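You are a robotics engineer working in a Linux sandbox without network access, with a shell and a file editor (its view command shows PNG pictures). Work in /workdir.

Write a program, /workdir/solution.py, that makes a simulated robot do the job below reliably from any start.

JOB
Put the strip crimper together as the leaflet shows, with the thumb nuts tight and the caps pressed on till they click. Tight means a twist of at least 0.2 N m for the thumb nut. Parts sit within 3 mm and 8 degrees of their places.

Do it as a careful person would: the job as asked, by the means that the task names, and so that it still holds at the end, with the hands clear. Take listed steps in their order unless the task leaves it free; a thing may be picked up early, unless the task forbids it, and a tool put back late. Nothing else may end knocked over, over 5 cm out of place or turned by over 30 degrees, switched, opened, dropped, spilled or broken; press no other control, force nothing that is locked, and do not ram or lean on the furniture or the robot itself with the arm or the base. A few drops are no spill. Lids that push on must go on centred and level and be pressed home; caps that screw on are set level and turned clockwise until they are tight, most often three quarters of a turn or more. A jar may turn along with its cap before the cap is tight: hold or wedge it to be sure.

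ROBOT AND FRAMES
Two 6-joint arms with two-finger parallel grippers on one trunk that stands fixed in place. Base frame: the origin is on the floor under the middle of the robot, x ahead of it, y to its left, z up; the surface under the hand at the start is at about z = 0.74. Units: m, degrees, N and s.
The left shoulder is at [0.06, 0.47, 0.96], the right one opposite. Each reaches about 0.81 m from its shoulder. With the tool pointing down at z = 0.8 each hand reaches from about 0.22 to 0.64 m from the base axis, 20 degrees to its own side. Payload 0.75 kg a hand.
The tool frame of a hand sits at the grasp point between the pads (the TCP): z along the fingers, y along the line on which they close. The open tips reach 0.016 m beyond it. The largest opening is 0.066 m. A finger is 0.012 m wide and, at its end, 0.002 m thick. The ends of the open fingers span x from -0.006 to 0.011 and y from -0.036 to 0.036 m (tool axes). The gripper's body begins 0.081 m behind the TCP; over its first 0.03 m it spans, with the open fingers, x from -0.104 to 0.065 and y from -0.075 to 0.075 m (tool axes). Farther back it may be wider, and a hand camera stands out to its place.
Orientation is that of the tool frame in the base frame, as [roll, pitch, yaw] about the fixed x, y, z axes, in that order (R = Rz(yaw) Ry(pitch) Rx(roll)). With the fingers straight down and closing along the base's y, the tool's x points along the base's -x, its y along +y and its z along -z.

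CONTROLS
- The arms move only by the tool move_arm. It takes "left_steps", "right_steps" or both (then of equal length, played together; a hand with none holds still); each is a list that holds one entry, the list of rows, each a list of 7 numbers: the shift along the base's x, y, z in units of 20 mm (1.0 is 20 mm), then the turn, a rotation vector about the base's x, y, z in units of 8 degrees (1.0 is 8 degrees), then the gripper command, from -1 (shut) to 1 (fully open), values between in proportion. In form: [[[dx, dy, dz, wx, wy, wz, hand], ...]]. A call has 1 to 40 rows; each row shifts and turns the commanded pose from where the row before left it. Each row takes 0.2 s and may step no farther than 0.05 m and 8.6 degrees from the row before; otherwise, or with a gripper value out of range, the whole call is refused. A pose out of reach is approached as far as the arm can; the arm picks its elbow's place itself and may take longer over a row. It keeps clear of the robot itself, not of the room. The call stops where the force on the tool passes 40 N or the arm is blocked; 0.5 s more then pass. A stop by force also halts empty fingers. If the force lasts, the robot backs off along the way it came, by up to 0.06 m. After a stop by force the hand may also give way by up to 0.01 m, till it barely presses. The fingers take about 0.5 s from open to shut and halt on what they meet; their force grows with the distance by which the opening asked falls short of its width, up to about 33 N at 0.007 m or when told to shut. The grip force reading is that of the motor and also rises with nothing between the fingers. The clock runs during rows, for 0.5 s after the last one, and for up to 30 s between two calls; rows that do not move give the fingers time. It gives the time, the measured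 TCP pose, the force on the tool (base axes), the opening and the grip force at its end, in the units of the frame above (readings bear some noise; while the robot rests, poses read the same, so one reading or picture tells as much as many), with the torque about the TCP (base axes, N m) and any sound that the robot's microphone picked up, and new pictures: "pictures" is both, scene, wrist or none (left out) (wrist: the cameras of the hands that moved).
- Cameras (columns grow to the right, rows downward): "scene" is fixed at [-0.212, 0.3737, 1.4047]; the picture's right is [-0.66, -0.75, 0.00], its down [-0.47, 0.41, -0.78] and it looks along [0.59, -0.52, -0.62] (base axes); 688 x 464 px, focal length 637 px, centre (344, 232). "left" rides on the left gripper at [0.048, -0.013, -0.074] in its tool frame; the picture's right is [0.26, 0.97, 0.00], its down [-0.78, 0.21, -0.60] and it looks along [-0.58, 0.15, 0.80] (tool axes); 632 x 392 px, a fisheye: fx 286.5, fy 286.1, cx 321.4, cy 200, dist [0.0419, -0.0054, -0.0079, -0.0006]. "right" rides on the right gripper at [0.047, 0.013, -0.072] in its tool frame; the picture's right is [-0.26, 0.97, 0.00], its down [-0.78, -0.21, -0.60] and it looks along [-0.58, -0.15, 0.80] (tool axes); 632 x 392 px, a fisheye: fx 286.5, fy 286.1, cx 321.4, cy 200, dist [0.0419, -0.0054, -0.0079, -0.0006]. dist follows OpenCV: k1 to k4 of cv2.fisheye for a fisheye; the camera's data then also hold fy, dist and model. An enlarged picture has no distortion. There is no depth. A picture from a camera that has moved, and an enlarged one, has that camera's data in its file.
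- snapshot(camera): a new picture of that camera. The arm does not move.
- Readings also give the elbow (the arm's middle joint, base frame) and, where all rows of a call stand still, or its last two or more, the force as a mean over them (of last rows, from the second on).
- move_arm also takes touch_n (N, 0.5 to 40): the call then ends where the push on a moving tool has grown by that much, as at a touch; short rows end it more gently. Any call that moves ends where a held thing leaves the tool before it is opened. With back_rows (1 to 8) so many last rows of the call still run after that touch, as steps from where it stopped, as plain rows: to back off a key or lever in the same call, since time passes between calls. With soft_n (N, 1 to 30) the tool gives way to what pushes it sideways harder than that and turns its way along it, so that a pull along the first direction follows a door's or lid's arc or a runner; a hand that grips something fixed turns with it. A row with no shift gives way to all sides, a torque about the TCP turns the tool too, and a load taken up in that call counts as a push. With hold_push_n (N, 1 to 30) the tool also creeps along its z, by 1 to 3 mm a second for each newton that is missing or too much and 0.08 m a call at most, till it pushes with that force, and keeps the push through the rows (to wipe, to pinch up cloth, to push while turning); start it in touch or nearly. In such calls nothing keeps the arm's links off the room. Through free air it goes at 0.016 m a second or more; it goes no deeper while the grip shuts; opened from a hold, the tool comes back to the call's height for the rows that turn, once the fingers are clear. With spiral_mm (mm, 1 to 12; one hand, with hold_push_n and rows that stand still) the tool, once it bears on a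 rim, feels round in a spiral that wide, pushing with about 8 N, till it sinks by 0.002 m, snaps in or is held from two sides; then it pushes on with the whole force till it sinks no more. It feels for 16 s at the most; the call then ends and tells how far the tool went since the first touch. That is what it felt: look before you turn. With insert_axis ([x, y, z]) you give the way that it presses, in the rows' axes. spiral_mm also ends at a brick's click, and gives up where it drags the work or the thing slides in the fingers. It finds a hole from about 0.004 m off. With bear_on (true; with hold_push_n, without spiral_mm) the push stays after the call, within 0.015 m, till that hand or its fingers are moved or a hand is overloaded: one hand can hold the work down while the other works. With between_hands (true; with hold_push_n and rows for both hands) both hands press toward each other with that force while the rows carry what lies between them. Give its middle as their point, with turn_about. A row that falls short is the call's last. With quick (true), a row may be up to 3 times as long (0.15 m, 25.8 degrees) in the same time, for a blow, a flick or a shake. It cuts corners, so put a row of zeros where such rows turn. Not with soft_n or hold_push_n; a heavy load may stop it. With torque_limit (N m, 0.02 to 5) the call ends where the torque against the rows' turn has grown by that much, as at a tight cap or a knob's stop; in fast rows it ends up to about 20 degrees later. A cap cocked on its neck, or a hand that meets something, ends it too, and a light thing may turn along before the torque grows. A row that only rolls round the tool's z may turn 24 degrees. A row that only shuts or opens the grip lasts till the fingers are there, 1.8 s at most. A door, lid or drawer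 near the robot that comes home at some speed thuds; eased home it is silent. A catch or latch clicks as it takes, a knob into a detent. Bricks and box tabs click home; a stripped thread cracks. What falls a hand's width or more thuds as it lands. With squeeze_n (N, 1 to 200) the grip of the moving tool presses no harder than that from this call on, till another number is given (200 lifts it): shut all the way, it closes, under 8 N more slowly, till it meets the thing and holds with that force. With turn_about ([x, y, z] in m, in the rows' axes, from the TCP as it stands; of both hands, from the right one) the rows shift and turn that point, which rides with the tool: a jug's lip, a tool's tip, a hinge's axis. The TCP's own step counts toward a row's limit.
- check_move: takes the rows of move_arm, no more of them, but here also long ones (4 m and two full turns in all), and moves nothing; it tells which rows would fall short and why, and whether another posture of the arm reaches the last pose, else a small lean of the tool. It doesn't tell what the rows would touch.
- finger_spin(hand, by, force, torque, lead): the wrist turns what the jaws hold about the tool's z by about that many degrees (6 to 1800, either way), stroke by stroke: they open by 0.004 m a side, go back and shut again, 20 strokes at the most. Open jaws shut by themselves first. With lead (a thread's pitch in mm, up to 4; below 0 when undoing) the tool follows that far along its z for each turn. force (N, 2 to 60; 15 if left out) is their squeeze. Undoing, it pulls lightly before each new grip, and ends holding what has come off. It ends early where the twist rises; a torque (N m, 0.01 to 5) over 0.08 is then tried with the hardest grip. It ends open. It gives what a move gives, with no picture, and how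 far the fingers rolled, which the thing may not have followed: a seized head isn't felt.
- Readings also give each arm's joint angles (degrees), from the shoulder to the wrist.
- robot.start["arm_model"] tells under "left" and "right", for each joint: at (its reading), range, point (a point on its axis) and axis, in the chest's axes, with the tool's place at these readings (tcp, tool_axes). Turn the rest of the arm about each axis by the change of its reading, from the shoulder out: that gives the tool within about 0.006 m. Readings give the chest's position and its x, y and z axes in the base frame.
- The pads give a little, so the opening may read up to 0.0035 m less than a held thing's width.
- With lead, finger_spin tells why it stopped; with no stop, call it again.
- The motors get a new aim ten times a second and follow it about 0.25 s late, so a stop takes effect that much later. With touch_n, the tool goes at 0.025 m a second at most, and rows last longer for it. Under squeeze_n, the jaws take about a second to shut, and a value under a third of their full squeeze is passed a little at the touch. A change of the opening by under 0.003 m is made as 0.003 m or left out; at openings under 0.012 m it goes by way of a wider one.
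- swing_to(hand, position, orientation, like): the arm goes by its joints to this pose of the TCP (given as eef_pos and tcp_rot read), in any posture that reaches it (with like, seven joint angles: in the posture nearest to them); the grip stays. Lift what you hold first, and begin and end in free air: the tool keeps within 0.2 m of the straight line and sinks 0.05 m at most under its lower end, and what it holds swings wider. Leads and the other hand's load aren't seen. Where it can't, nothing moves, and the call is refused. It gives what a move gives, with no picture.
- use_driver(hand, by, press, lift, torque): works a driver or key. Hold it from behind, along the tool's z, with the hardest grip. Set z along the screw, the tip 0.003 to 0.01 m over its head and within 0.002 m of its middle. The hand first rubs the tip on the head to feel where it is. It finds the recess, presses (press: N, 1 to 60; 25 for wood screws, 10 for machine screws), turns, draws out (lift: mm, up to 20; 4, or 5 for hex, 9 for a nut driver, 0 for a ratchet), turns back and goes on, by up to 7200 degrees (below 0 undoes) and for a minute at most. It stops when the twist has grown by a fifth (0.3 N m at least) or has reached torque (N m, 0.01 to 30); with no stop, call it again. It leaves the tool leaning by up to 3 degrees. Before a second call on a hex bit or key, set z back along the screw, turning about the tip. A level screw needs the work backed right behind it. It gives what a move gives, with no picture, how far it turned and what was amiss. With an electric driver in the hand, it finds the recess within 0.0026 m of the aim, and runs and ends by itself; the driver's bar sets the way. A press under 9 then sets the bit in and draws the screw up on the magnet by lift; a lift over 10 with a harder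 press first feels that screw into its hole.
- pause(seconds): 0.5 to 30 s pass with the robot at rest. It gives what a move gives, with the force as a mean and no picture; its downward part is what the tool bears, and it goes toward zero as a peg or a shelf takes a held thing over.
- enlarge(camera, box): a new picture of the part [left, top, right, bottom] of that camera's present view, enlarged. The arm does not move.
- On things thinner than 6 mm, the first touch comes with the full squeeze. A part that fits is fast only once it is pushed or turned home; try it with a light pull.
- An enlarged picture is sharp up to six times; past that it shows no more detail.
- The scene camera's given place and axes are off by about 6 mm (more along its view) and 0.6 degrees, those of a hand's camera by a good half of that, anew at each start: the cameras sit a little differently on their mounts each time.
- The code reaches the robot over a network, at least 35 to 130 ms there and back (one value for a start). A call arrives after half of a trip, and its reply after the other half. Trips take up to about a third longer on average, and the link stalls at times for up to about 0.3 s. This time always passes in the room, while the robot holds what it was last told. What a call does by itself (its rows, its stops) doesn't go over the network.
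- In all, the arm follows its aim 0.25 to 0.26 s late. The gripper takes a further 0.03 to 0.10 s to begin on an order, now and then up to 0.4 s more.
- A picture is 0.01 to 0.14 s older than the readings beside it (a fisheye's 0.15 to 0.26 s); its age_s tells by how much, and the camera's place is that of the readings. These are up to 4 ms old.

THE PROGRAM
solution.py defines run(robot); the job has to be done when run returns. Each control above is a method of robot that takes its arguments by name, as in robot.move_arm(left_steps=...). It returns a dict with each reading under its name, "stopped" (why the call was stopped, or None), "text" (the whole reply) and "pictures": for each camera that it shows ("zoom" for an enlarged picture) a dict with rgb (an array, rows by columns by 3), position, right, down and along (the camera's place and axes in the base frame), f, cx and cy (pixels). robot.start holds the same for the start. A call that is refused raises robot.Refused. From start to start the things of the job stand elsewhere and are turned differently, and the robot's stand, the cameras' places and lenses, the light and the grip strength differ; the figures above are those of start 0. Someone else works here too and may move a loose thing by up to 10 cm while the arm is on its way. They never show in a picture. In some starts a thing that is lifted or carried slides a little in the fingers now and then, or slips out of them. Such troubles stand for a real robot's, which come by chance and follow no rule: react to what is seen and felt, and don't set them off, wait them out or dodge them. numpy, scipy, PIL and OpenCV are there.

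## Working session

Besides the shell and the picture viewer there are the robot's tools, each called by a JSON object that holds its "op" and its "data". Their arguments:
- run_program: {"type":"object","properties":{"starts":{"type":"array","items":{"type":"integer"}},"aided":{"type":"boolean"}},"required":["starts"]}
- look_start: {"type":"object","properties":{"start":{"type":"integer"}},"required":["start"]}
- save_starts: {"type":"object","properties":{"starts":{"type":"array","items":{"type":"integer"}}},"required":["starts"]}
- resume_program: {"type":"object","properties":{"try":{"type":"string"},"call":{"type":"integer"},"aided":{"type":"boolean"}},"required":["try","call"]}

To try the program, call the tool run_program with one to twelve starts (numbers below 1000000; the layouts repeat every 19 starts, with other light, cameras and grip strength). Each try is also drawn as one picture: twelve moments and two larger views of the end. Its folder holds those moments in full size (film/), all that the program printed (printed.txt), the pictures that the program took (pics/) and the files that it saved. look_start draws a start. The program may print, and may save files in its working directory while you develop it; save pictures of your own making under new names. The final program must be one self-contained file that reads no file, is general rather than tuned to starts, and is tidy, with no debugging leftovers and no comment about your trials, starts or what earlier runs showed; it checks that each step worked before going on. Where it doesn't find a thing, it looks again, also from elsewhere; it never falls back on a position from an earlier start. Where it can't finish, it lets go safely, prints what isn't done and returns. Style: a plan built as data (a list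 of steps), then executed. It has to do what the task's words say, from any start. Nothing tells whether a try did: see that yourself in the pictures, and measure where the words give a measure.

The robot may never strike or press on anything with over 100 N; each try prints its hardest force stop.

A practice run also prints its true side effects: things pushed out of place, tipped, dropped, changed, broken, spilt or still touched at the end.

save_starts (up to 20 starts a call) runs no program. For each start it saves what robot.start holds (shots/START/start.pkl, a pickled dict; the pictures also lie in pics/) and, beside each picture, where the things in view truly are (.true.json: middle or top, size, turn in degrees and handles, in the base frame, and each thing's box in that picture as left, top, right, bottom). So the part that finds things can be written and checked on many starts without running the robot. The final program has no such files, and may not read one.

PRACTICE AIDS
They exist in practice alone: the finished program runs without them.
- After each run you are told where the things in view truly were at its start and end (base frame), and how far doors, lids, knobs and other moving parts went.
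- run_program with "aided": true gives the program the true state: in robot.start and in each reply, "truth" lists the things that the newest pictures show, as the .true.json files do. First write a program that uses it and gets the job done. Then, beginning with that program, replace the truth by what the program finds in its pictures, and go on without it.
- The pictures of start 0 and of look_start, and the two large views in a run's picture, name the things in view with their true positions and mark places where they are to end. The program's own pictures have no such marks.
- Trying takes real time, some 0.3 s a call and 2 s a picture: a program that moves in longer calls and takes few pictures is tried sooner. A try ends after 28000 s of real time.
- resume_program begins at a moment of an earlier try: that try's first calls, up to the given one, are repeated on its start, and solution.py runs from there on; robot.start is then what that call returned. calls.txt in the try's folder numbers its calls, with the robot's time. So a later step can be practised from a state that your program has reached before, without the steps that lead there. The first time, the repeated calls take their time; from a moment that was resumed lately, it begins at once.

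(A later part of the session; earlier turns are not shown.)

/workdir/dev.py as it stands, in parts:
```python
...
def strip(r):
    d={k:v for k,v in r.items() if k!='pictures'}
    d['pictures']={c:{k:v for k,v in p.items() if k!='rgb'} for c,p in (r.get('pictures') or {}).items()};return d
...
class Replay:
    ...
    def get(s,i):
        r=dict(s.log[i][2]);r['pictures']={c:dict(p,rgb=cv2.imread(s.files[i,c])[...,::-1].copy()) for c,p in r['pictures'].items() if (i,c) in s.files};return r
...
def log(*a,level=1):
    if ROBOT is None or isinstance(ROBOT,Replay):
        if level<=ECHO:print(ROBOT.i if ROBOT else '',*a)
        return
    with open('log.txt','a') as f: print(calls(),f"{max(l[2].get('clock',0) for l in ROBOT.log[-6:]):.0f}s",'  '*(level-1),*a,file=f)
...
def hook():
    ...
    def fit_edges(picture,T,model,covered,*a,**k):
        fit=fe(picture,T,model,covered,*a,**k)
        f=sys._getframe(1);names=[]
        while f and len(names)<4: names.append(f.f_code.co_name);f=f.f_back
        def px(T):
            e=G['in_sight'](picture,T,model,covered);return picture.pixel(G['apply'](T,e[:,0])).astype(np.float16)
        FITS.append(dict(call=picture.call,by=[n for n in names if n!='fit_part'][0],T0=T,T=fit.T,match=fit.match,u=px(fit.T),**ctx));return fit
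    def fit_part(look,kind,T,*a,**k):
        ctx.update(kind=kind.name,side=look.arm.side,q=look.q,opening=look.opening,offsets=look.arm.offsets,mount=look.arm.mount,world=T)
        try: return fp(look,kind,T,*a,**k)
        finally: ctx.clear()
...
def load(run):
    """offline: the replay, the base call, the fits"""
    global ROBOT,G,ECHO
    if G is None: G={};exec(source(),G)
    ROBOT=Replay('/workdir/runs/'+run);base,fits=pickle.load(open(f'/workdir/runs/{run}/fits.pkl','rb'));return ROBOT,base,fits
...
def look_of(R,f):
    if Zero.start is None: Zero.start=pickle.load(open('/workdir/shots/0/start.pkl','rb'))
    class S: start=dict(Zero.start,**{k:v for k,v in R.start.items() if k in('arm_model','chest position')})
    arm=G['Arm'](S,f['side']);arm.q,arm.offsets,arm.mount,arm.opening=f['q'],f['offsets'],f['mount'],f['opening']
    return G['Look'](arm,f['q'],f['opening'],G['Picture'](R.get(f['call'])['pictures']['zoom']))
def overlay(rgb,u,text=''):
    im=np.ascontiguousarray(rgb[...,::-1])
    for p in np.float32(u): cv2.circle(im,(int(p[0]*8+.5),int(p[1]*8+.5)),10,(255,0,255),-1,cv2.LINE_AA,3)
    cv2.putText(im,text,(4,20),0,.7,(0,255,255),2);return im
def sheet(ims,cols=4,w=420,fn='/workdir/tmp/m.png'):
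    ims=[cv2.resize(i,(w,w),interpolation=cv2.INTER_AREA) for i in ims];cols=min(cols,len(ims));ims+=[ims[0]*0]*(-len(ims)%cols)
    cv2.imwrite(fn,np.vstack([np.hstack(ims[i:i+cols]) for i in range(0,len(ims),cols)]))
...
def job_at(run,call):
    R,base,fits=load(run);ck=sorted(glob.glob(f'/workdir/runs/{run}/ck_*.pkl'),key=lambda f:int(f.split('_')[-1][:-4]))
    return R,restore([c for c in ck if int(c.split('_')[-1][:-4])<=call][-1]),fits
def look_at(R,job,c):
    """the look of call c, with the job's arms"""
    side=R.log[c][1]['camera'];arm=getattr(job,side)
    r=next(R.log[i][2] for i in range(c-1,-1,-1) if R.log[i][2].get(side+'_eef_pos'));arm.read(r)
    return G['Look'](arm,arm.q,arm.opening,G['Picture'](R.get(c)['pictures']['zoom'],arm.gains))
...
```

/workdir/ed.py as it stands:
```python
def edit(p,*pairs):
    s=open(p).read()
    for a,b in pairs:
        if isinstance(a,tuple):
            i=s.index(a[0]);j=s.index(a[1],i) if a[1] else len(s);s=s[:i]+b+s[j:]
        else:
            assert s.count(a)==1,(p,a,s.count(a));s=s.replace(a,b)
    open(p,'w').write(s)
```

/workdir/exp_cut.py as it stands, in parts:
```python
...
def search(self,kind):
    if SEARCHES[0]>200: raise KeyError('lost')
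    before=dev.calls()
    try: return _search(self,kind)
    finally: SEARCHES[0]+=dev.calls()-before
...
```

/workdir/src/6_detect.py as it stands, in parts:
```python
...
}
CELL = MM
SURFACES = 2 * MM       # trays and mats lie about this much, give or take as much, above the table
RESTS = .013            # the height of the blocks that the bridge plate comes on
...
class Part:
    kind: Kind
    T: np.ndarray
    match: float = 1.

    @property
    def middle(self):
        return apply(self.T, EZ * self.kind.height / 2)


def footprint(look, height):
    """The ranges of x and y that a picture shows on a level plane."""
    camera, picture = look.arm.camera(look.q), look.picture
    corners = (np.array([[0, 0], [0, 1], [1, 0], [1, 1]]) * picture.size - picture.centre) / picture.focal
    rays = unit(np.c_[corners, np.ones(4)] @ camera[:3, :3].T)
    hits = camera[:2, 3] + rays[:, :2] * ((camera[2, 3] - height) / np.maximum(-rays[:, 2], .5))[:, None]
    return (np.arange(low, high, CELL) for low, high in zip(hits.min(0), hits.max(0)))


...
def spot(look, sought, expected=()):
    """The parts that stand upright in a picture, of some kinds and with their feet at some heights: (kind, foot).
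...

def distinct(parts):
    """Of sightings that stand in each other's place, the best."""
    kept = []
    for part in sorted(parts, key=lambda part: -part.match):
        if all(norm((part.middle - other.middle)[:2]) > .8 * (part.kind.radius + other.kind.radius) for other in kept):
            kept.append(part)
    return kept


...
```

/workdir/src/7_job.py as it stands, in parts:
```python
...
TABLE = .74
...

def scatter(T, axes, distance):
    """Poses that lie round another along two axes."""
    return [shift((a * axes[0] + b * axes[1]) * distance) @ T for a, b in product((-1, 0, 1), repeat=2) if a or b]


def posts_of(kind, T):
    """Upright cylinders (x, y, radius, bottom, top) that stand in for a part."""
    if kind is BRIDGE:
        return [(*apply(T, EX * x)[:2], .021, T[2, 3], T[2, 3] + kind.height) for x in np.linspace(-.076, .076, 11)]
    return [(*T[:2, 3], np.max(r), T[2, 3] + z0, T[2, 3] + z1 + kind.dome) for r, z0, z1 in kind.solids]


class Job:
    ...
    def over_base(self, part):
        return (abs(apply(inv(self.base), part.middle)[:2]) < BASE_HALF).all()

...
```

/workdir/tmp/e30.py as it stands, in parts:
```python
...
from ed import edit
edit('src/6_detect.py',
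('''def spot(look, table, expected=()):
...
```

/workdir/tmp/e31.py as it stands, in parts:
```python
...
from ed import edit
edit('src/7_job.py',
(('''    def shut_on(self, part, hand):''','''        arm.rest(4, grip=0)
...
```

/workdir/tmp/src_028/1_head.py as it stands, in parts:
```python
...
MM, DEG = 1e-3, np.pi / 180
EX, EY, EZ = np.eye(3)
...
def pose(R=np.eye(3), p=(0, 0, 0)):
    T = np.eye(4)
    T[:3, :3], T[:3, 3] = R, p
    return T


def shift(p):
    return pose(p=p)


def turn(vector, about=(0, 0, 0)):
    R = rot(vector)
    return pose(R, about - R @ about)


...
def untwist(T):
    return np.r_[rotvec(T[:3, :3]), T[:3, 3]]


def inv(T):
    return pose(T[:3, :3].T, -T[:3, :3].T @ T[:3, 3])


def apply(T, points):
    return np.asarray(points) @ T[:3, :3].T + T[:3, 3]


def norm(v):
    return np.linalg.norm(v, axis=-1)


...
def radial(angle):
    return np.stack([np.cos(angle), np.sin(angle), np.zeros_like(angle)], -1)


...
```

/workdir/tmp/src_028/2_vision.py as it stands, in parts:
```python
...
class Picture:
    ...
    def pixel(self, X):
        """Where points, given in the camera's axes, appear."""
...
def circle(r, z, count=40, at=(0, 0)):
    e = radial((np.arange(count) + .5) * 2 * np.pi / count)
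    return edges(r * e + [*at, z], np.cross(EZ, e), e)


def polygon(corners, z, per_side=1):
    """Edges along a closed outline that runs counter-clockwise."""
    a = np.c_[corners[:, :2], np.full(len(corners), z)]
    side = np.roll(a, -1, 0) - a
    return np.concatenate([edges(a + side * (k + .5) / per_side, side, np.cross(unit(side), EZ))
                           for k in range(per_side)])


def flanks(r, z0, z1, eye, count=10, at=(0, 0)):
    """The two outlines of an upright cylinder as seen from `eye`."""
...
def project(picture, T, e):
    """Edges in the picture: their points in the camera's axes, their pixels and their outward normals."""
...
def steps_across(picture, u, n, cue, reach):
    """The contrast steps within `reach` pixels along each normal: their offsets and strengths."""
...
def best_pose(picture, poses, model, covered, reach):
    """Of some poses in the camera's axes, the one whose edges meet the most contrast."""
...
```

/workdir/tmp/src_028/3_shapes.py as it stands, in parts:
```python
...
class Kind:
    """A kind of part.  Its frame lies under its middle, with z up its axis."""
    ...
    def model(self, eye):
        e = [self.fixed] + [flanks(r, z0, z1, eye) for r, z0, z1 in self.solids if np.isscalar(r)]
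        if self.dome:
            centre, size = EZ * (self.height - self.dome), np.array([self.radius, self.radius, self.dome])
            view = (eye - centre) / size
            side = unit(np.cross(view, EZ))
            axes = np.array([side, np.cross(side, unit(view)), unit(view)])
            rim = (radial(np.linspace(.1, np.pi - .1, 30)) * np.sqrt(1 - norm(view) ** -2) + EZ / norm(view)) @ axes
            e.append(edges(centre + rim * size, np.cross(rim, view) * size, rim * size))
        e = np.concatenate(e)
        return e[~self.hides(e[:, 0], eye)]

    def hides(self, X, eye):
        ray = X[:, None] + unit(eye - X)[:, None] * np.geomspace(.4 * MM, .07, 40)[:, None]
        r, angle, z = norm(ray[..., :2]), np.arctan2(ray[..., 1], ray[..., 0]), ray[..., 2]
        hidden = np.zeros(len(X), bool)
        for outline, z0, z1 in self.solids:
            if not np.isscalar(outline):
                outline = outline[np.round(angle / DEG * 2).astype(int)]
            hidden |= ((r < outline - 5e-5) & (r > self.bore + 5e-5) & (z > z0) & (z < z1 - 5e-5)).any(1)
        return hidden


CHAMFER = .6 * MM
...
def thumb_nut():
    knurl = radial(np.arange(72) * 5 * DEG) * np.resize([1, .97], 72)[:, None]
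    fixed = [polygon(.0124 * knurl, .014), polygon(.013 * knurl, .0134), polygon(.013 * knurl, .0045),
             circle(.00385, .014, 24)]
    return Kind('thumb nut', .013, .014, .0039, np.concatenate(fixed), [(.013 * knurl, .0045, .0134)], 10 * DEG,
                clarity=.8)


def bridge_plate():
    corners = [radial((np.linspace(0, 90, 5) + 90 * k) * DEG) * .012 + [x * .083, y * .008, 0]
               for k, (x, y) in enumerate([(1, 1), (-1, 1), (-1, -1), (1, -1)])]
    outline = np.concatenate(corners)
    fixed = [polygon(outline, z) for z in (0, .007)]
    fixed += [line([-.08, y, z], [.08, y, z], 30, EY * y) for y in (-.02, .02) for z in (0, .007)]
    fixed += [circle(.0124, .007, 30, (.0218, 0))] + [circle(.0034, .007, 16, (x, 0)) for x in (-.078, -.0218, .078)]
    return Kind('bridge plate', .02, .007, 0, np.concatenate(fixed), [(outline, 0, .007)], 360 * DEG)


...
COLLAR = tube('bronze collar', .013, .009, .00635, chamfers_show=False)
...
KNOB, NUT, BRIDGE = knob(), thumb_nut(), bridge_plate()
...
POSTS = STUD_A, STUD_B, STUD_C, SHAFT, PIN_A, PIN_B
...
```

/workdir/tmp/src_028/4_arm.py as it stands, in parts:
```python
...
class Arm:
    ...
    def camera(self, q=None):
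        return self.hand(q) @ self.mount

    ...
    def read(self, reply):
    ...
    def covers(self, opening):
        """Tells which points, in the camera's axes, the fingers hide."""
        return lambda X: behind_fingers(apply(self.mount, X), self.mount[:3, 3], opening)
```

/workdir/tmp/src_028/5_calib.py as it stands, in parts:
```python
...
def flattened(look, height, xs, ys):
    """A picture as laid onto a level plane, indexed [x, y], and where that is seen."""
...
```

View /workdir/tmp/m.png

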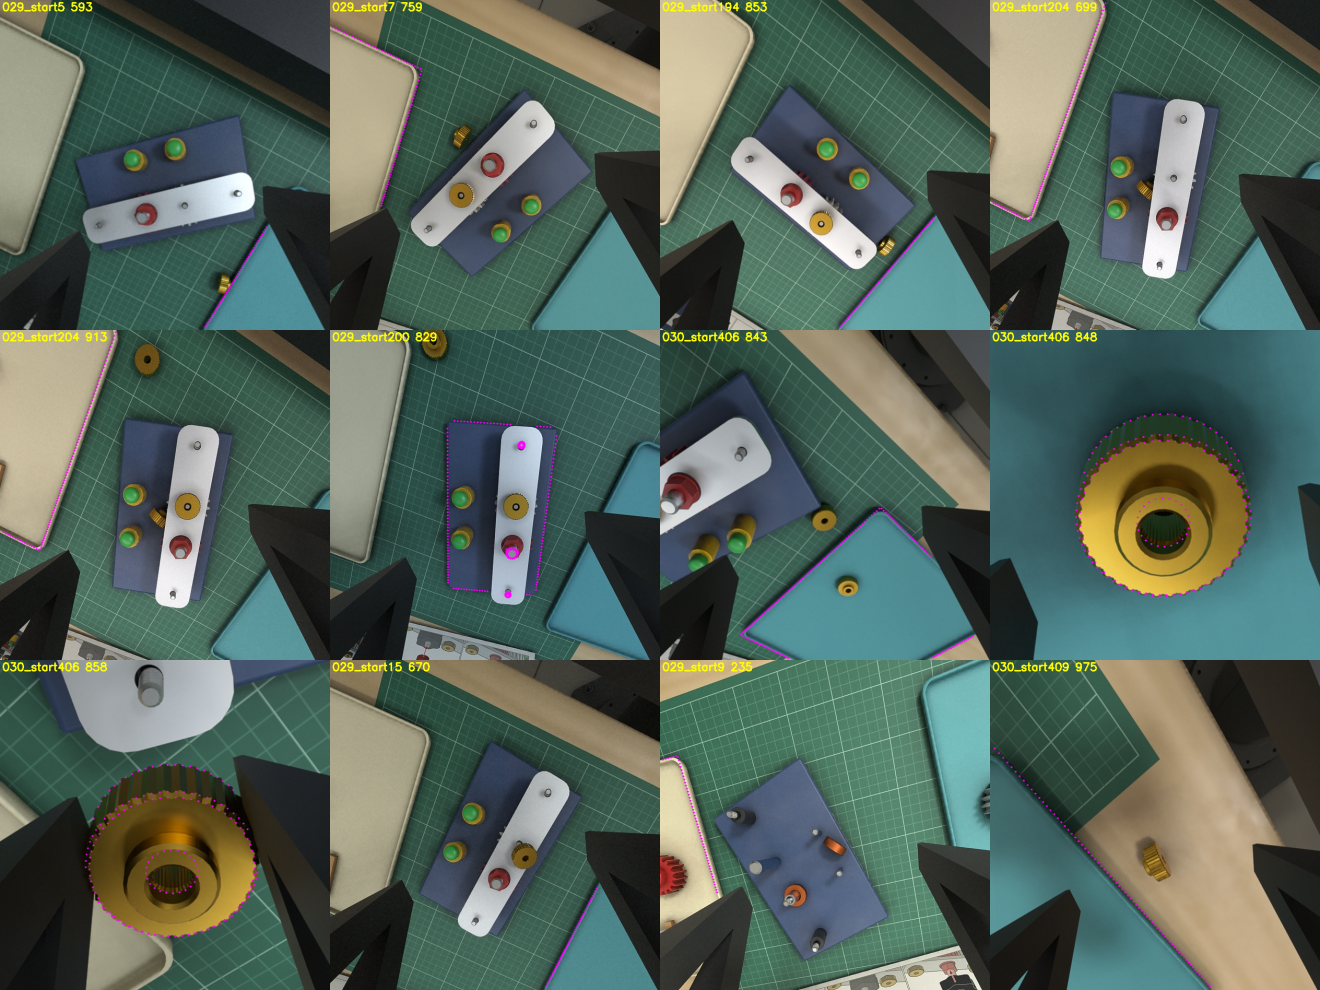

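```bash
cd /workdir && grep -hE "TROUBLE" runs/0{17,19,23,24,28,30}_*/log.txt | sed -E 's/^[0-9]+ [0-9]+s +//' | sed -E 's/[0-9.]+//g' | sort | uniq -c | sort -rn | head -40; for s in 028_start{8,16,213,218,242,326,338} 030_start{406,409,410}; do echo == $s; grep -E " held " runs/$s/log.txt | python3 -c "
import sys,re
for l in sys.stdin:
    m=re.search(r'moved \[(.*?)\]',l);v=[float(x) for x in m.group(1).split()]
    if abs(v[5])>2.5: print('  ',l.split()[0],v)
"; grep -E "TROUBLE" runs/$s/log.txt | cut -c1-100 | head -8; done
```

```text
     31 TROUBLE the right arm was stopped: stopped in row  (right hand): the force on the tool passed its limit at  N (the readings are from after the stop); the commanded pose is now the measured one
     23 TROUBLE the thumb nut is not in its place
     17 TROUBLE the right arm was stopped: stopped in row  (right hand): the held thing left the tool; the commanded pose is now the measured one
     17 TROUBLE something is in the way of the fingers at the thumb nut
     16 TROUBLE no thumb nut stays in sight
     13 TROUBLE the right hand cannot reach [  -  ]
     12 TROUBLE the green cap is not where it was
     11 TROUBLE no thumb nut is to be seen
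     10 TROUBLE the base is not to be seen
      9 TROUBLE the bronze collar is not where it was
      8 TROUBLE the left arm fell short
      8 TROUBLE no way to set the thumb nut down
      8 TROUBLE no bronze collar is to be seen
      7 TROUBLE the thumb nut is not where it was
      7 TROUBLE something is in the way of the fingers at the green cap
      7 TROUBLE no bridge plate is to be seen
      6 TROUBLE it found no way there; nothing moved
      5 TROUBLE the knob does not lie in the fingers as it should
      5 TROUBLE the guide roller is not where it was
      4 TROUBLE the thumb nut does not get tight
      4 TROUBLE the right hand cannot reach [  -    ]
      4 TROUBLE something is in the way of the fingers at the guide roller
      3 TROUBLE the right arm fell short
      3 TROUBLE the base is not where it was
      2 TROUBLE the steel bush sticks on the middle stud
      2 TROUBLE the left arm was stopped: stopped in row  (left hand): the held thing left the tool; the commanded pose is now the measured one
      2 TROUBLE something is in the way of the fingers at the steel bush
      2 TROUBLE something is in the way of the fingers at the plain roller
      1 TROUBLE the thumb nut stays out of reach
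      1 TROUBLE the spacer sleeve is not in its place
      1 TROUBLE the plain roller is not where it was
      1 TROUBLE the other outer stud is out of reach
      1 TROUBLE the knob does not go on the shaft
      1 TROUBLE the green cap has slipped out of the fingers
      1 TROUBLE the fingers missed the green cap
      1 TROUBLE the bronze collar sticks on the middle stud
      1 TROUBLE the bronze collar is not in its place
== 028_start8
== 028_start16
== 028_start213
   1186 [-0.3, 0.2, -0.0, 0.1, 0.3, -6.9]
== 028_start218
   149 [-0.5, -0.2, -0.0, -0.4, -0.9, -7.3]
165 240s  TROUBLE something is in the way of the fingers at the steel bush
229 315s  TROUBLE the right arm was stopped: stopped in row 4 (right hand): the held thing left the 
265 355s  TROUBLE the bronze collar sticks on the middle stud
350 517s  TROUBLE no bronze collar is to be seen
424 666s  TROUBLE no bronze collar is to be seen
498 816s  TROUBLE no bronze collar is to be seen
572 964s  TROUBLE no bronze collar is to be seen
646 1109s  TROUBLE no bronze collar is to be seen
== 028_start242
517 636s  TROUBLE the green cap is not where it was
== 028_start326
346 465s  TROUBLE the guide roller is not where it was
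== 028_start338
223 307s  TROUBLE the right arm was stopped: stopped in row 4 (right hand): the held thing left the 
942 1246s  TROUBLE the right arm was stopped: stopped in row 6 (right hand): the held thing left the
1107 1449s  TROUBLE the thumb nut is not in its place
== 030_start406
   234 [0.3, -0.6, -0.0, 0.2, 0.1, -2.7]
747 939s  TROUBLE the base is not where it was
769 968s  TROUBLE the thumb nut is not where it was
785 990s  TROUBLE the thumb nut is not where it was
831 1053s  TROUBLE the right arm was stopped: stopped in row 5 (right hand): the held thing left the
1384 1654s  TROUBLE the thumb nut does not get tight
1880 2183s  TROUBLE the thumb nut does not get tight
2403 2742s  TROUBLE the thumb nut does not get tight
2936 3323s  TROUBLE the thumb nut does not get tight
== 030_start409
538 686s  TROUBLE the left arm was stopped: stopped in row 6 (left hand): the held thing left the to
744 953s  TROUBLE the thumb nut is not where it was
924 1188s  TROUBLE the thumb nut is not in its place
965 1249s  TROUBLE the right arm was stopped: stopped in row 5 (right hand): the held thing left the
1055 1422s  TROUBLE no thumb nut is to be seen
1141 1594s  TROUBLE no thumb nut is to be seen
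1227 1766s  TROUBLE no thumb nut is to be seen
== 030_start410
   374 [-0.0, 0.2, -0.0, -0.0, -0.1, -5.0]
   806 [-0.1, -0.0, -2.0, 0.4, -0.2, -4.1]
823 1111s  TROUBLE the right arm was stopped: stopped in row 1 (right hand): the held thing left the
1161 1557s  TROUBLE the thumb nut is not in its placeTraceback (most recent call last):
  File "<string>", line 4, in <module>
    m=re.search(r'moved \[(.*?)\]',l);v=[float(x) for x in m.group(1).split()]
                                                           ^^^^^^^
AttributeError: 'NoneType' object has no attribute 'group'
Traceback (most recent call last):
  File "<string>", line 4, in <module>
    m=re.search(r'moved \[(.*?)\]',l);v=[float(x) for x in m.group(1).split()]
                                                           ^^^^^^^
AttributeError: 'NoneType' object has no attribute 'group'
Traceback (most recent call last):
  File "<string>", line 4, in <module>
    m=re.search(r'moved \[(.*?)\]',l);v=[float(x) for x in m.group(1).split()]
                                                           ^^^^^^^
AttributeError: 'NoneType' object has no attribute 'group'
Traceback (most recent call last):
  File "<string>", line 4, in <module>
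    m=re.search(r'moved \[(.*?)\]',l);v=[float(x) for x in m.group(1).split()]
                                                           ^^^^^^^
AttributeError: 'NoneType' object has no attribute 'group'
Traceback (most recent call last):
  File "<string>", line 4, in <module>
    m=re.search(r'moved \[(.*?)\]',l);v=[float(x) for x in m.group(1).split()]
                                                           ^^^^^^^
AttributeError: 'NoneType' object has no attribute 'group'
```

```bash
cd /workdir && python3 - <<'E'
import glob,re
for f in sorted(glob.glob('runs/0*/log.txt')):
    if '029_' in f: continue
    kind=None;shut=None
    for l in open(f):
        if ' grasp ' in l: kind=l.strip()[:70]
        if ' shut ' in l: shut=l.split()[:2]
        if 'left the tool' in l or 'slipped out' in l: print(f[5:-8],l.split()[:2],'| shut',shut,'|',kind)
E
cat tmp/chk20.py
```

```text
017_start16 ['548', '723s'] | shut ['546', '719s'] | 539 707s  grasp thumb nut right yaw 159 lean 0 cost 1.9
017_start8 ['463', '578s'] | shut ['461', '575s'] | 455 564s  grasp bridge plate right yaw -90 lean 0 cost 4.2
017_start8 ['601', '880s'] | shut ['600', '878s'] | 594 870s  grasp thumb nut right yaw 13 lean 28 cost 5.6
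017_start8 ['701', '998s'] | shut ['699', '995s'] | 693 987s  grasp thumb nut right yaw 40 lean 0 cost 1.7
019_start192 ['76', '110s'] | shut None | None
019_start204 ['576', '716s'] | shut ['566', '704s'] | 555 688s  grasp bridge plate right yaw 93 lean 0 cost 4.6
019_start207 ['497', '637s'] | shut ['494', '631s'] | 482 616s  grasp green cap right yaw 10 lean 0 cost 3.8
023_start213 ['878', '1200s'] | shut ['876', '1197s'] | 868 1187s  grasp thumb nut left yaw -28 lean 0 cost 0.0
023_start218 ['534', '705s'] | shut ['532', '702s'] | 526 691s  grasp bridge plate right yaw 87 lean 0 cost 0.0
023_start225 ['552', '724s'] | shut ['551', '719s'] | 482 582s  grasp thumb nut right yaw 172 lean 0 cost 0.0
023_start226 ['623', '850s'] | shut ['622', '840s'] | 546 704s  grasp thumb nut right yaw 65 lean 0 cost 0.0
024_start242 ['536', '662s'] | shut ['534', '659s'] | 527 648s  grasp bridge plate right yaw 93 lean 0 cost 0.0
024_start326 ['522', '688s'] | shut ['519', '682s'] | 513 672s  grasp bridge plate right yaw -90 lean 0 cost 1.5
028_start218 ['229', '315s'] | shut ['223', '307s'] | 214 295s  grasp bronze collar right yaw 15 lean 0 cost 0.0
028_start338 ['223', '307s'] | shut ['222', '306s'] | 216 297s  grasp bronze collar right yaw 55 lean 0 cost 0.0
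028_start338 ['942', '1246s'] | shut ['940', '1242s'] | 927 1227s  grasp thumb nut right yaw 68 lean 0 cost 0.0
030_start406 ['831', '1053s'] | shut ['829', '1049s'] | 820 1038s  grasp thumb nut right yaw 60 lean 0 cost 0.0
030_start409 ['538', '686s'] | shut ['536', '682s'] | 527 671s  grasp thumb nut left yaw -16 lean 19 cost 0.0
030_start409 ['965', '1249s'] | shut ['963', '1245s'] | 953 1233s  grasp thumb nut right yaw 65 lean 0 cost 0.0
030_start410 ['823', '1111s'] | shut ['821', '1108s'] | 814 1098s  grasp thumb nut right yaw 23 lean 0 cost 0.0
import sys;sys.path.insert(0,'/workdir')
import dev,numpy as np,pickle
for a in sys.argv[1:]:
    run,c=a.split(':');c=int(c);L=pickle.load(open(f'/workdir/runs/{run}/log.pkl','rb'))
    print('==',a)
    side='left' if 'left_steps' in L[c][1] else 'right'
    for i in range(c-4,c+1):
        n,kw,r=L[i]
        if n=='move_arm': print('  ',i,len(kw.get(side+'_steps',[[]])[0]),'rows t',r['clock'],'z',r[side+'_eef_pos'][2],'op',r[side+'_opening'],'gf',r[side+'_grasp_force'],'F',r[side+'_ft_force'],r.get('heard') or '',(r['stopped'] or '')[:18])
```

```bash
cd /workdir && cp -r src tmp/src_030
cat > tmp/chk21.py <<'E'
import sys;sys.path.insert(0,'/workdir')
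import dev,numpy as np
R,base,fits=dev.load('030_start406');G=dev.G;globals().update(G)
ims=[]
for c in (848,858):
    f=max((f for f in fits if f['call']==c and f['by']!='spot'),key=lambda f:f['match'])
    look=dev.look_of(R,f);cam=look.arm.camera(look.q);T=cam@f['T']
    T=T@shift([0,0,.0185])@turn(EX*np.pi)
    knurl = radial(np.arange(72) * 5 * DEG) * np.resize([1, .97], 72)[:, None]
    head=[polygon(.0124 * knurl, .014), polygon(.013 * knurl, .0134), polygon(.013 * knurl, .0045)]
    K=Kind('n',.013,.014,.0039,np.concatenate(head),[(.013*knurl,.0045,.0134)],10*DEG)
    fit=fit_part(look,K,T,[3*DEG]*3+[.002]*3,.002,turned=5*DEG);print(c,fit.match,fit.count,untwist(inv(T)@fit.T)/([DEG]*3+[MM]*3));T=fit.T
    for z in (0,.0006,.0045):
        out=[]
        for r in np.arange(2.6,13.2,.2):
            e=circle(r*MM,z,60);X,u,n=project(look.picture,inv(cam)@T,e)
            o,s=steps_across(look.picture,u,n,e[:,3],3);out.append((round(r,1),round(float(((abs(o)<1.3)&(s>.03)).any(1).mean()),2)))
        print(z,[o for o in out if o[1]>.4])
    e=np.concatenate([circle(.0064,0,60),circle(.007,.0006,60),circle(.007,.0045,60),circle(.00385,0,40),K.model((inv(T)@cam)[:3,3])])
    ims.append(dev.overlay(R.get(c)['pictures']['zoom']['rgb'],look.picture.pixel(apply(inv(cam)@T,e[:,0]))))
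    ims.append(dev.overlay(R.get(c)['pictures']['zoom']['rgb'],[]))
dev.sheet(ims,2,640)
E
python3 tmp/chk21.py; sed -n 1,98p src/5_calib.py | grep -n "def flattened" -A14; grep -n "def plane" -A4 src/*.py
```

```text
848 0.7040816326530612 98 [-2.9217 -0.2706  1.0288  0.3016 -0.819   1.6229]
0 [(np.float64(3.6), 0.42), (np.float64(6.6), 0.43)]
0.0006 [(np.float64(3.0), 0.48), (np.float64(3.6), 0.47), (np.float64(7.0), 0.47)]
0.0045 [(np.float64(12.8), 0.45)]
858 0.9404761904761905 84 [ 0.0179  0.1013  0.0532  0.0527 -0.032   0.7549]
0 [(np.float64(4.0), 0.57), (np.float64(6.4), 0.52), (np.float64(6.8), 0.47)]
0.0006 [(np.float64(3.4), 0.82), (np.float64(7.0), 0.75), (np.float64(7.2), 0.42)]
0.0045 [(np.float64(13.0), 0.42)]
16:def flattened(look, height, xs, ys):
17-    """A picture as laid onto a level plane, indexed [x, y], and where that is seen."""
18-    X = apply(inv(look.arm.camera(look.q)), plane(xs, ys, height))
19-    u = look.picture.pixel(X)
20-    fingers = look.arm.covers(look.opening)(X[::3, ::3].reshape(-1, 3)).reshape(X[::3, ::3].shape[:2])
21-    fingers = cv2.resize(cv2.dilate(np.uint8(fingers), np.ones((3, 3))), (len(ys), len(xs)))
22-    return look.picture.sample(u), look.picture.shows(u) & (X[..., 2] > .02) & (fingers == 0)
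23-
24-
25-def fit_mount(look):
26-    """Finds how the camera sits on the hand from how it sees the fingers."""
27-    arm = look.arm
28-    fingers, nominal = finger_edges(look.opening), inv(arm.mount)
29-    ray = unit(arm.mount[:3, 3])
30-    fits = []
src/5_calib.py:12:def plane(xs, ys, height):
src/5_calib.py-13-    return np.stack(np.broadcast_arrays(xs[:, None], ys[None], height), -1)
src/5_calib.py-14-
src/5_calib.py-15-
src/5_calib.py-16-def flattened(look, height, xs, ys):
```

View /workdir/tmp/m.png

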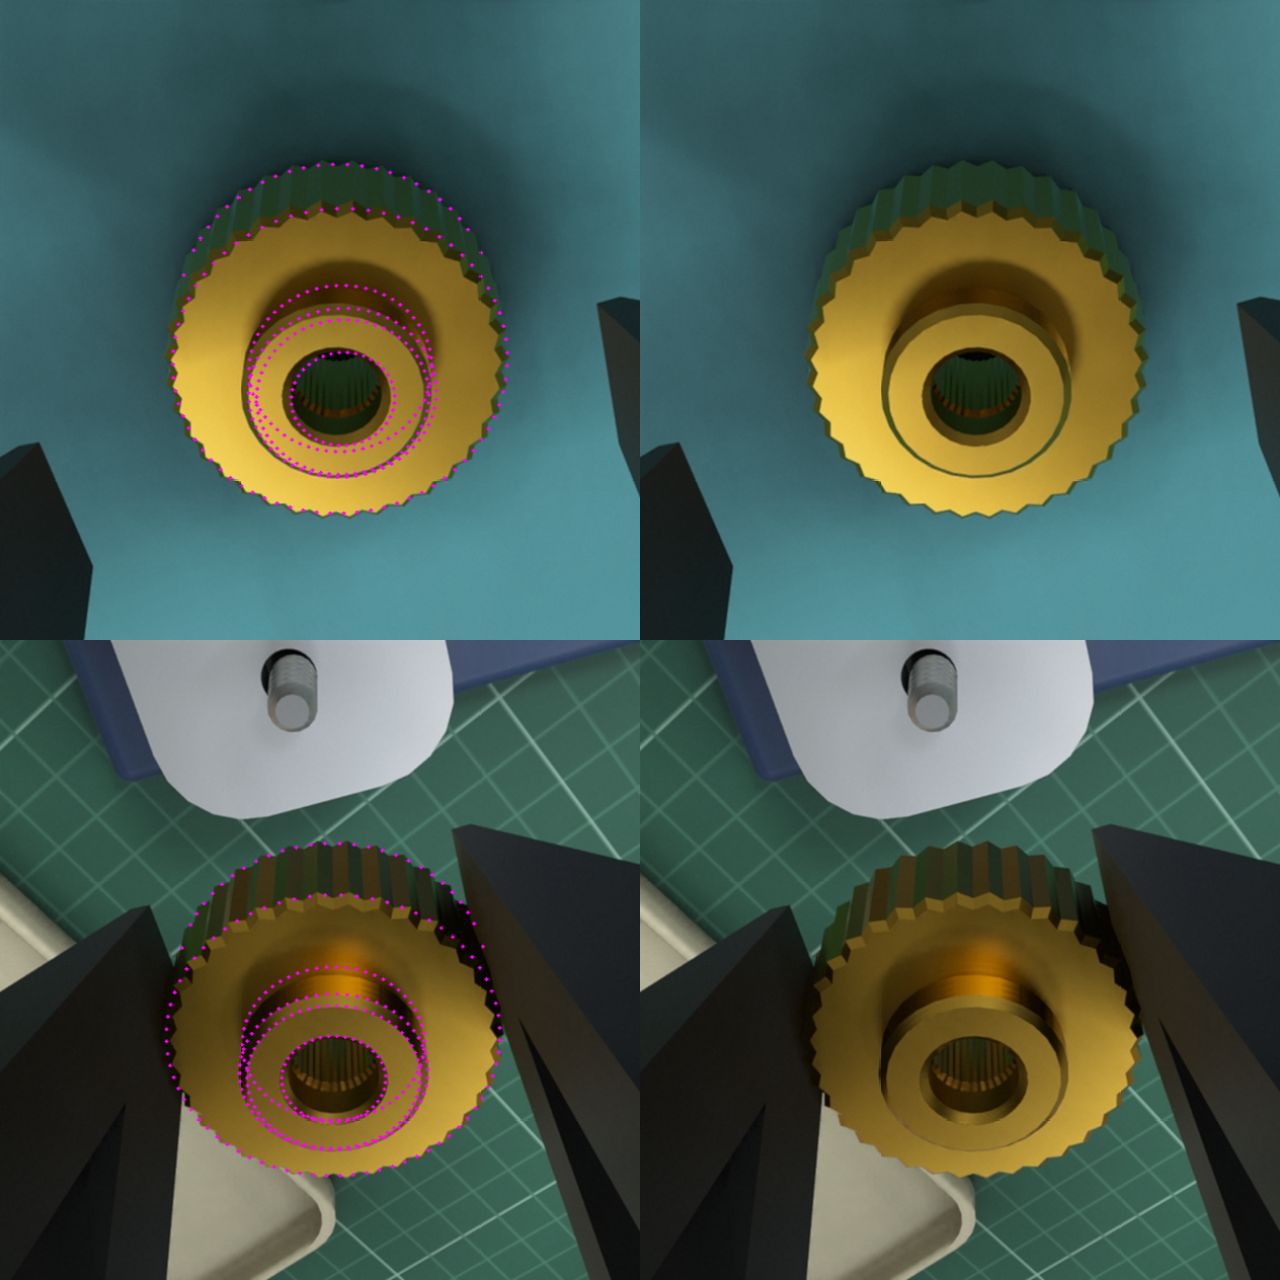

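```bash
cd /workdir && python3 - <<'E'
from ed import edit
edit('src/3_shapes.py',
("        e = [self.fixed] + [flanks(r, z0, z1, eye) for r, z0, z1 in self.solids if np.isscalar(r)]",
 "        e = [self.fixed] + [flanks(np.max(r), z0, z1, eye) for r, z0, z1 in self.solids if np.ptp(r) < MM]"),
(("    fixed = [polygon(.0124 * knurl, .014)","def bridge_plate"),
'''    head = [polygon(r * knurl, z) for r, z in ((.0124, .014), (.013, .0134), (.013, .0045))]
    hub = [circle(.007, .004), circle(.007, CHAMFER), circle(.0064, 0), circle(.00385, 0, 24)]
    return Kind('thumb nut', .013, .014, .0039, np.concatenate(head + hub + [circle(.00385, .014, 24)]),
                [(.013 * knurl, .0045, .0134), (.007, CHAMFER, .0045)], 10 * DEG, clarity=.8)


'''))
E
cat > tmp/chk22.py <<'E'
"""how the fits of upright nuts change with the model"""
import sys;sys.path.insert(0,'/workdir')
import dev,numpy as np,collections
res=collections.defaultdict(list)
for run in sys.argv[1:]:
    R,base,fits=dev.load(run);G=dev.G;globals().update(G)
    best={}
    for f in fits:
        if f.get('kind')=='thumb nut' and f['match']>.45:
            k=(f['call'],f['by'],tuple(np.round(f['world'][:2,3]/.02)))
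            if k not in best or f['match']>best[k]['match']: best[k]=f
    for k,f in list(best.items())[::2][:40]:
        look=dev.look_of(R,f)
        fit=fit_edges(look.picture,f['T'],NUT.model,look.arm.covers(look.opening),[DEG,DEG,3*DEG,.002,.002,.002],.001,pivot=EZ*.007)
        res[f['by']].append((f['match'],fit.match,fit.count,norm((fit.T-f['T'])[:3,3])/MM))
for k,v in res.items():
    v=np.array(v);print(k,len(v),'old',v[:,0].mean().round(3),v[:,0].min().round(2),'new',v[:,1].mean().round(3),v[:,1].min().round(2),'count',v[:,2].mean().round(),'moved',v[:,3].mean().round(2))
E
SRC=/workdir/tmp/src_030 python3 tmp/chk22.py 030_start40{0,1,3,4,5} 028_start{307,246,338}; python3 tmp/chk22.py 030_start40{0,1,3,4,5} 028_start{307,246,338}
```

```text
spot 108 old 0.725 0.45 new 0.723 0.44 count 192.0 moved 0.37
measure_held 49 old 0.961 0.89 new 0.955 0.89 count 188.0 moved 0.01
take 26 old 0.939 0.87 new 0.934 0.87 count 195.0 moved 0.02
grip_nut 104 old 0.953 0.9 new 0.948 0.88 count 195.0 moved 0.01
on_post 13 old 0.981 0.95 new 0.978 0.95 count 195.0 moved 0.02
spot 108 old 0.725 0.45 new 0.687 0.41 count 218.0 moved 0.44
measure_held 49 old 0.961 0.89 new 0.938 0.87 count 201.0 moved 0.02
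take 26 old 0.939 0.87 new 0.922 0.84 count 220.0 moved 0.04
grip_nut 104 old 0.953 0.9 new 0.94 0.87 count 219.0 moved 0.05
on_post 13 old 0.981 0.95 new 0.952 0.91 count 223.0 moved 0.04
```

```bash
cd /workdir && python3 - <<'E'
from ed import edit
edit('src/3_shapes.py',
("        e = [self.fixed] + [flanks(np.max(r), z0, z1, eye) for r, z0, z1 in self.solids if np.ptp(r) < MM]",
 """        knurl = MM if abs(eye[2]) < norm(eye[:2]) else 0    # from the side, what is finely knurled shows flanks too
        e = [self.fixed] + [flanks(np.max(r), z0, z1, eye) for r, z0, z1 in self.solids if np.ptp(r) <= knurl]"""),
("    def hides(self, X, eye):",
'''    def half_height(self, T):
        """How far it reaches above and below its middle at a pose."""
        return abs(T[2, 2]) * self.height / 2 + norm(T[:2, 2]) * self.radius

    def hides(self, X, eye):'''))
edit('src/6_detect.py',
("CELL = MM\n", """TILTS = {NUT: (35, 90, 180), COLLAR: (90,)}     # how a part that has fallen may come to lie, if not upright
CELL = MM
"""),
("def footprint(look", '''    @property
    def tilt(self):
        return np.arctan2(norm(self.T[:2, 2]), self.T[2, 2])

    @property
    def tumbled(self):
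        return self.tilt > 20 * DEG


def footprint(look'''),
("def distinct(parts):", '''def spot_tumbled(look, kind, surface, known):
    """The brass or bronze parts of a kind that have tumbled, but for those where something else is `known` to be."""
    camera, covered, level = look.arm.camera(look.q), look.arm.covers(look.opening), surface + .012
    xs, ys = footprint(look, level)
    rgb, seen = flattened(look, level, xs, ys)
    warmth = np.log((rgb[..., 0] + 10) / (rgb[..., 2] + 10)).clip(0)
    glow = (cv2.GaussianBlur(warmth, (0, 0), 6) - cv2.GaussianBlur(warmth, (0, 0), 20)) * seen
    peaks = np.argwhere((glow > .2) & (glow == cv2.dilate(glow, np.ones((25, 25)))))
    points = [np.array([xs[i], ys[j], level]) for i, j in sorted(peaks, key=lambda peak: -glow[tuple(peak)])]
    found = []
    for point in [point for point in points if not known(point)][:4]:
        for tilt in TILTS[kind]:
            turns = [turn(EZ * yaw * DEG) @ turn(EY * tilt * DEG) for yaw in range(0, 360 if tilt < 180 else 1, 15)]
            poses = [shift(np.r_[point[:2], surface + kind.half_height(R)]) @ R @ shift(-EZ * kind.height / 2)
                     for R in turns]
            poses += [near for T in poses for near in scatter(T, (EX, EY), .003)]
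            T = camera @ best_pose(look.picture, [inv(camera) @ T for T in poses], kind.model, covered, 5)
            fit = fit_part(look, kind, T, [6 * DEG] * 3 + [.003] * 3, .003, scatter(T, (EX, EY), .002), kind.period / 2)
            log('tumbled?', kind.name, tilt, point.round(3), round(fit.match, 2), fit.count, level=2)  #D
            found.append(Part(kind, fit.T, fit.match))
    return distinct([part for part in found if part.match > .6 and part.tumbled])


def distinct(parts):'''))
s=open('src/6_detect.py').read()
s=s.replace("self.kind.height / 2)\n\n\n    @property\n    def tilt","self.kind.height / 2)\n\n    @property\n    def tilt")
open('src/6_detect.py','w').write(s)
s=open('src/7_job.py').read()
i=s.index('def scatter(T');j=s.index('def posts_of')
sc=s[i:j];s=s[:i]+s[j:];open('src/7_job.py','w').write(s)
s=open('src/6_detect.py').read();s=s.replace('def fit_part(',sc+'def fit_part(');open('src/6_detect.py','w').write(s)
E
cat > tmp/chk23.py <<'E'
"""tumbled parts in saved pictures: chk23.py KIND RUN:call,..."""
import sys;sys.path.insert(0,'/workdir')
import dev,numpy as np,time
ims=[];dev.ECHO=2
for a in sys.argv[2:]:
    run,cs=a.split(':')
    for c in map(int,cs.split(',')):
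        R,job,fits=dev.job_at(run,c);G=dev.G;globals().update(G);kind=G[sys.argv[1]]
        c=min((k for k,_ in R.files if _=='zoom'),key=lambda k:abs(k-c+.1))
        look=dev.look_at(R,job,c);t=time.time()
        posts=apply(job.base,[[p.x,p.y,0] for p in POSTS])
        print('==',run,c)
        ps=spot_tumbled(look,kind,TABLE+SURFACES,lambda p:job.over_base(Part(kind,shift(p))))
        up=[p for p in spot(look,[(kind,TABLE+SURFACES)])]
        print(round(time.time()-t,1),'s',[(p.middle.round(3),round(p.tilt/DEG),round(p.match,2)) for p in ps],'upright',[(p.middle.round(3),round(p.match,2)) for p in up])
        cam=look.arm.camera(look.q);u=[look.picture.pixel(apply(inv(cam)@p.T,kind.model((inv(p.T)@cam)[:3,3])[:,0])) for p in ps]
        rgb=R.get(c)['pictures']['zoom']['rgb']
        ims.append(dev.overlay(rgb,[],f'{run[4:]} {c}'))
        for v in u:
            m=np.clip(v.mean(0),70,len(rgb)-71).astype(int);crop=cv2.resize(rgb[m[1]-70:m[1]+70,m[0]-70:m[0]+70],None,fx=4,fy=4,interpolation=cv2.INTER_CUBIC)
            ims.append(dev.overlay(crop,(v-m+70.5)*4-.5))
dev.sheet(ims,5,320)
E
python3 tmp/chk23.py NUT 029_start5:593 029_start7:759 029_start194:853 029_start204:913 029_start200:829 030_start406:843,845 030_start409:975,972,978
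```

```text
== <function run at 0x7fa56b766b60> 593
0 tumbled? thumb nut 35 [ 0.398 -0.124  0.754] 0.7 206
0 tumbled? thumb nut 90 [ 0.398 -0.124  0.754] 0.78 335
0 tumbled? thumb nut 180 [ 0.398 -0.124  0.754] 0.77 255
0 tumbled? thumb nut 35 [ 0.178 -0.235  0.754] 0.57 208
0 tumbled? thumb nut 90 [ 0.178 -0.235  0.754] 0.59 263
0 tumbled? thumb nut 180 [ 0.178 -0.235  0.754] 0.51 257
0 tumbled? thumb nut 35 [ 0.178 -0.265  0.754] 0.56 207
0 tumbled? thumb nut 90 [ 0.178 -0.265  0.754] 0.58 256
0 tumbled? thumb nut 180 [ 0.178 -0.265  0.754] 0.55 255
0 tumbled? thumb nut 35 [ 0.178 -0.295  0.754] 0.59 207
0 tumbled? thumb nut 90 [ 0.178 -0.295  0.754] 0.6 278
0 tumbled? thumb nut 180 [ 0.178 -0.295  0.754] 0.54 253
7.3 s [(array([ 0.396, -0.124,  0.755]), 98, 0.78), (array([ 0.18 , -0.3  ,  0.754]), 90, 0.6)] upright []Traceback (most recent call last):
  File "/workdir/tmp/chk23.py", line 18, in <module>
    ims.append(dev.overlay(rgb,[],f'{run[4:]} {c}'))
                                     ~~~^^^^
TypeError: 'function' object is not subscriptable
```

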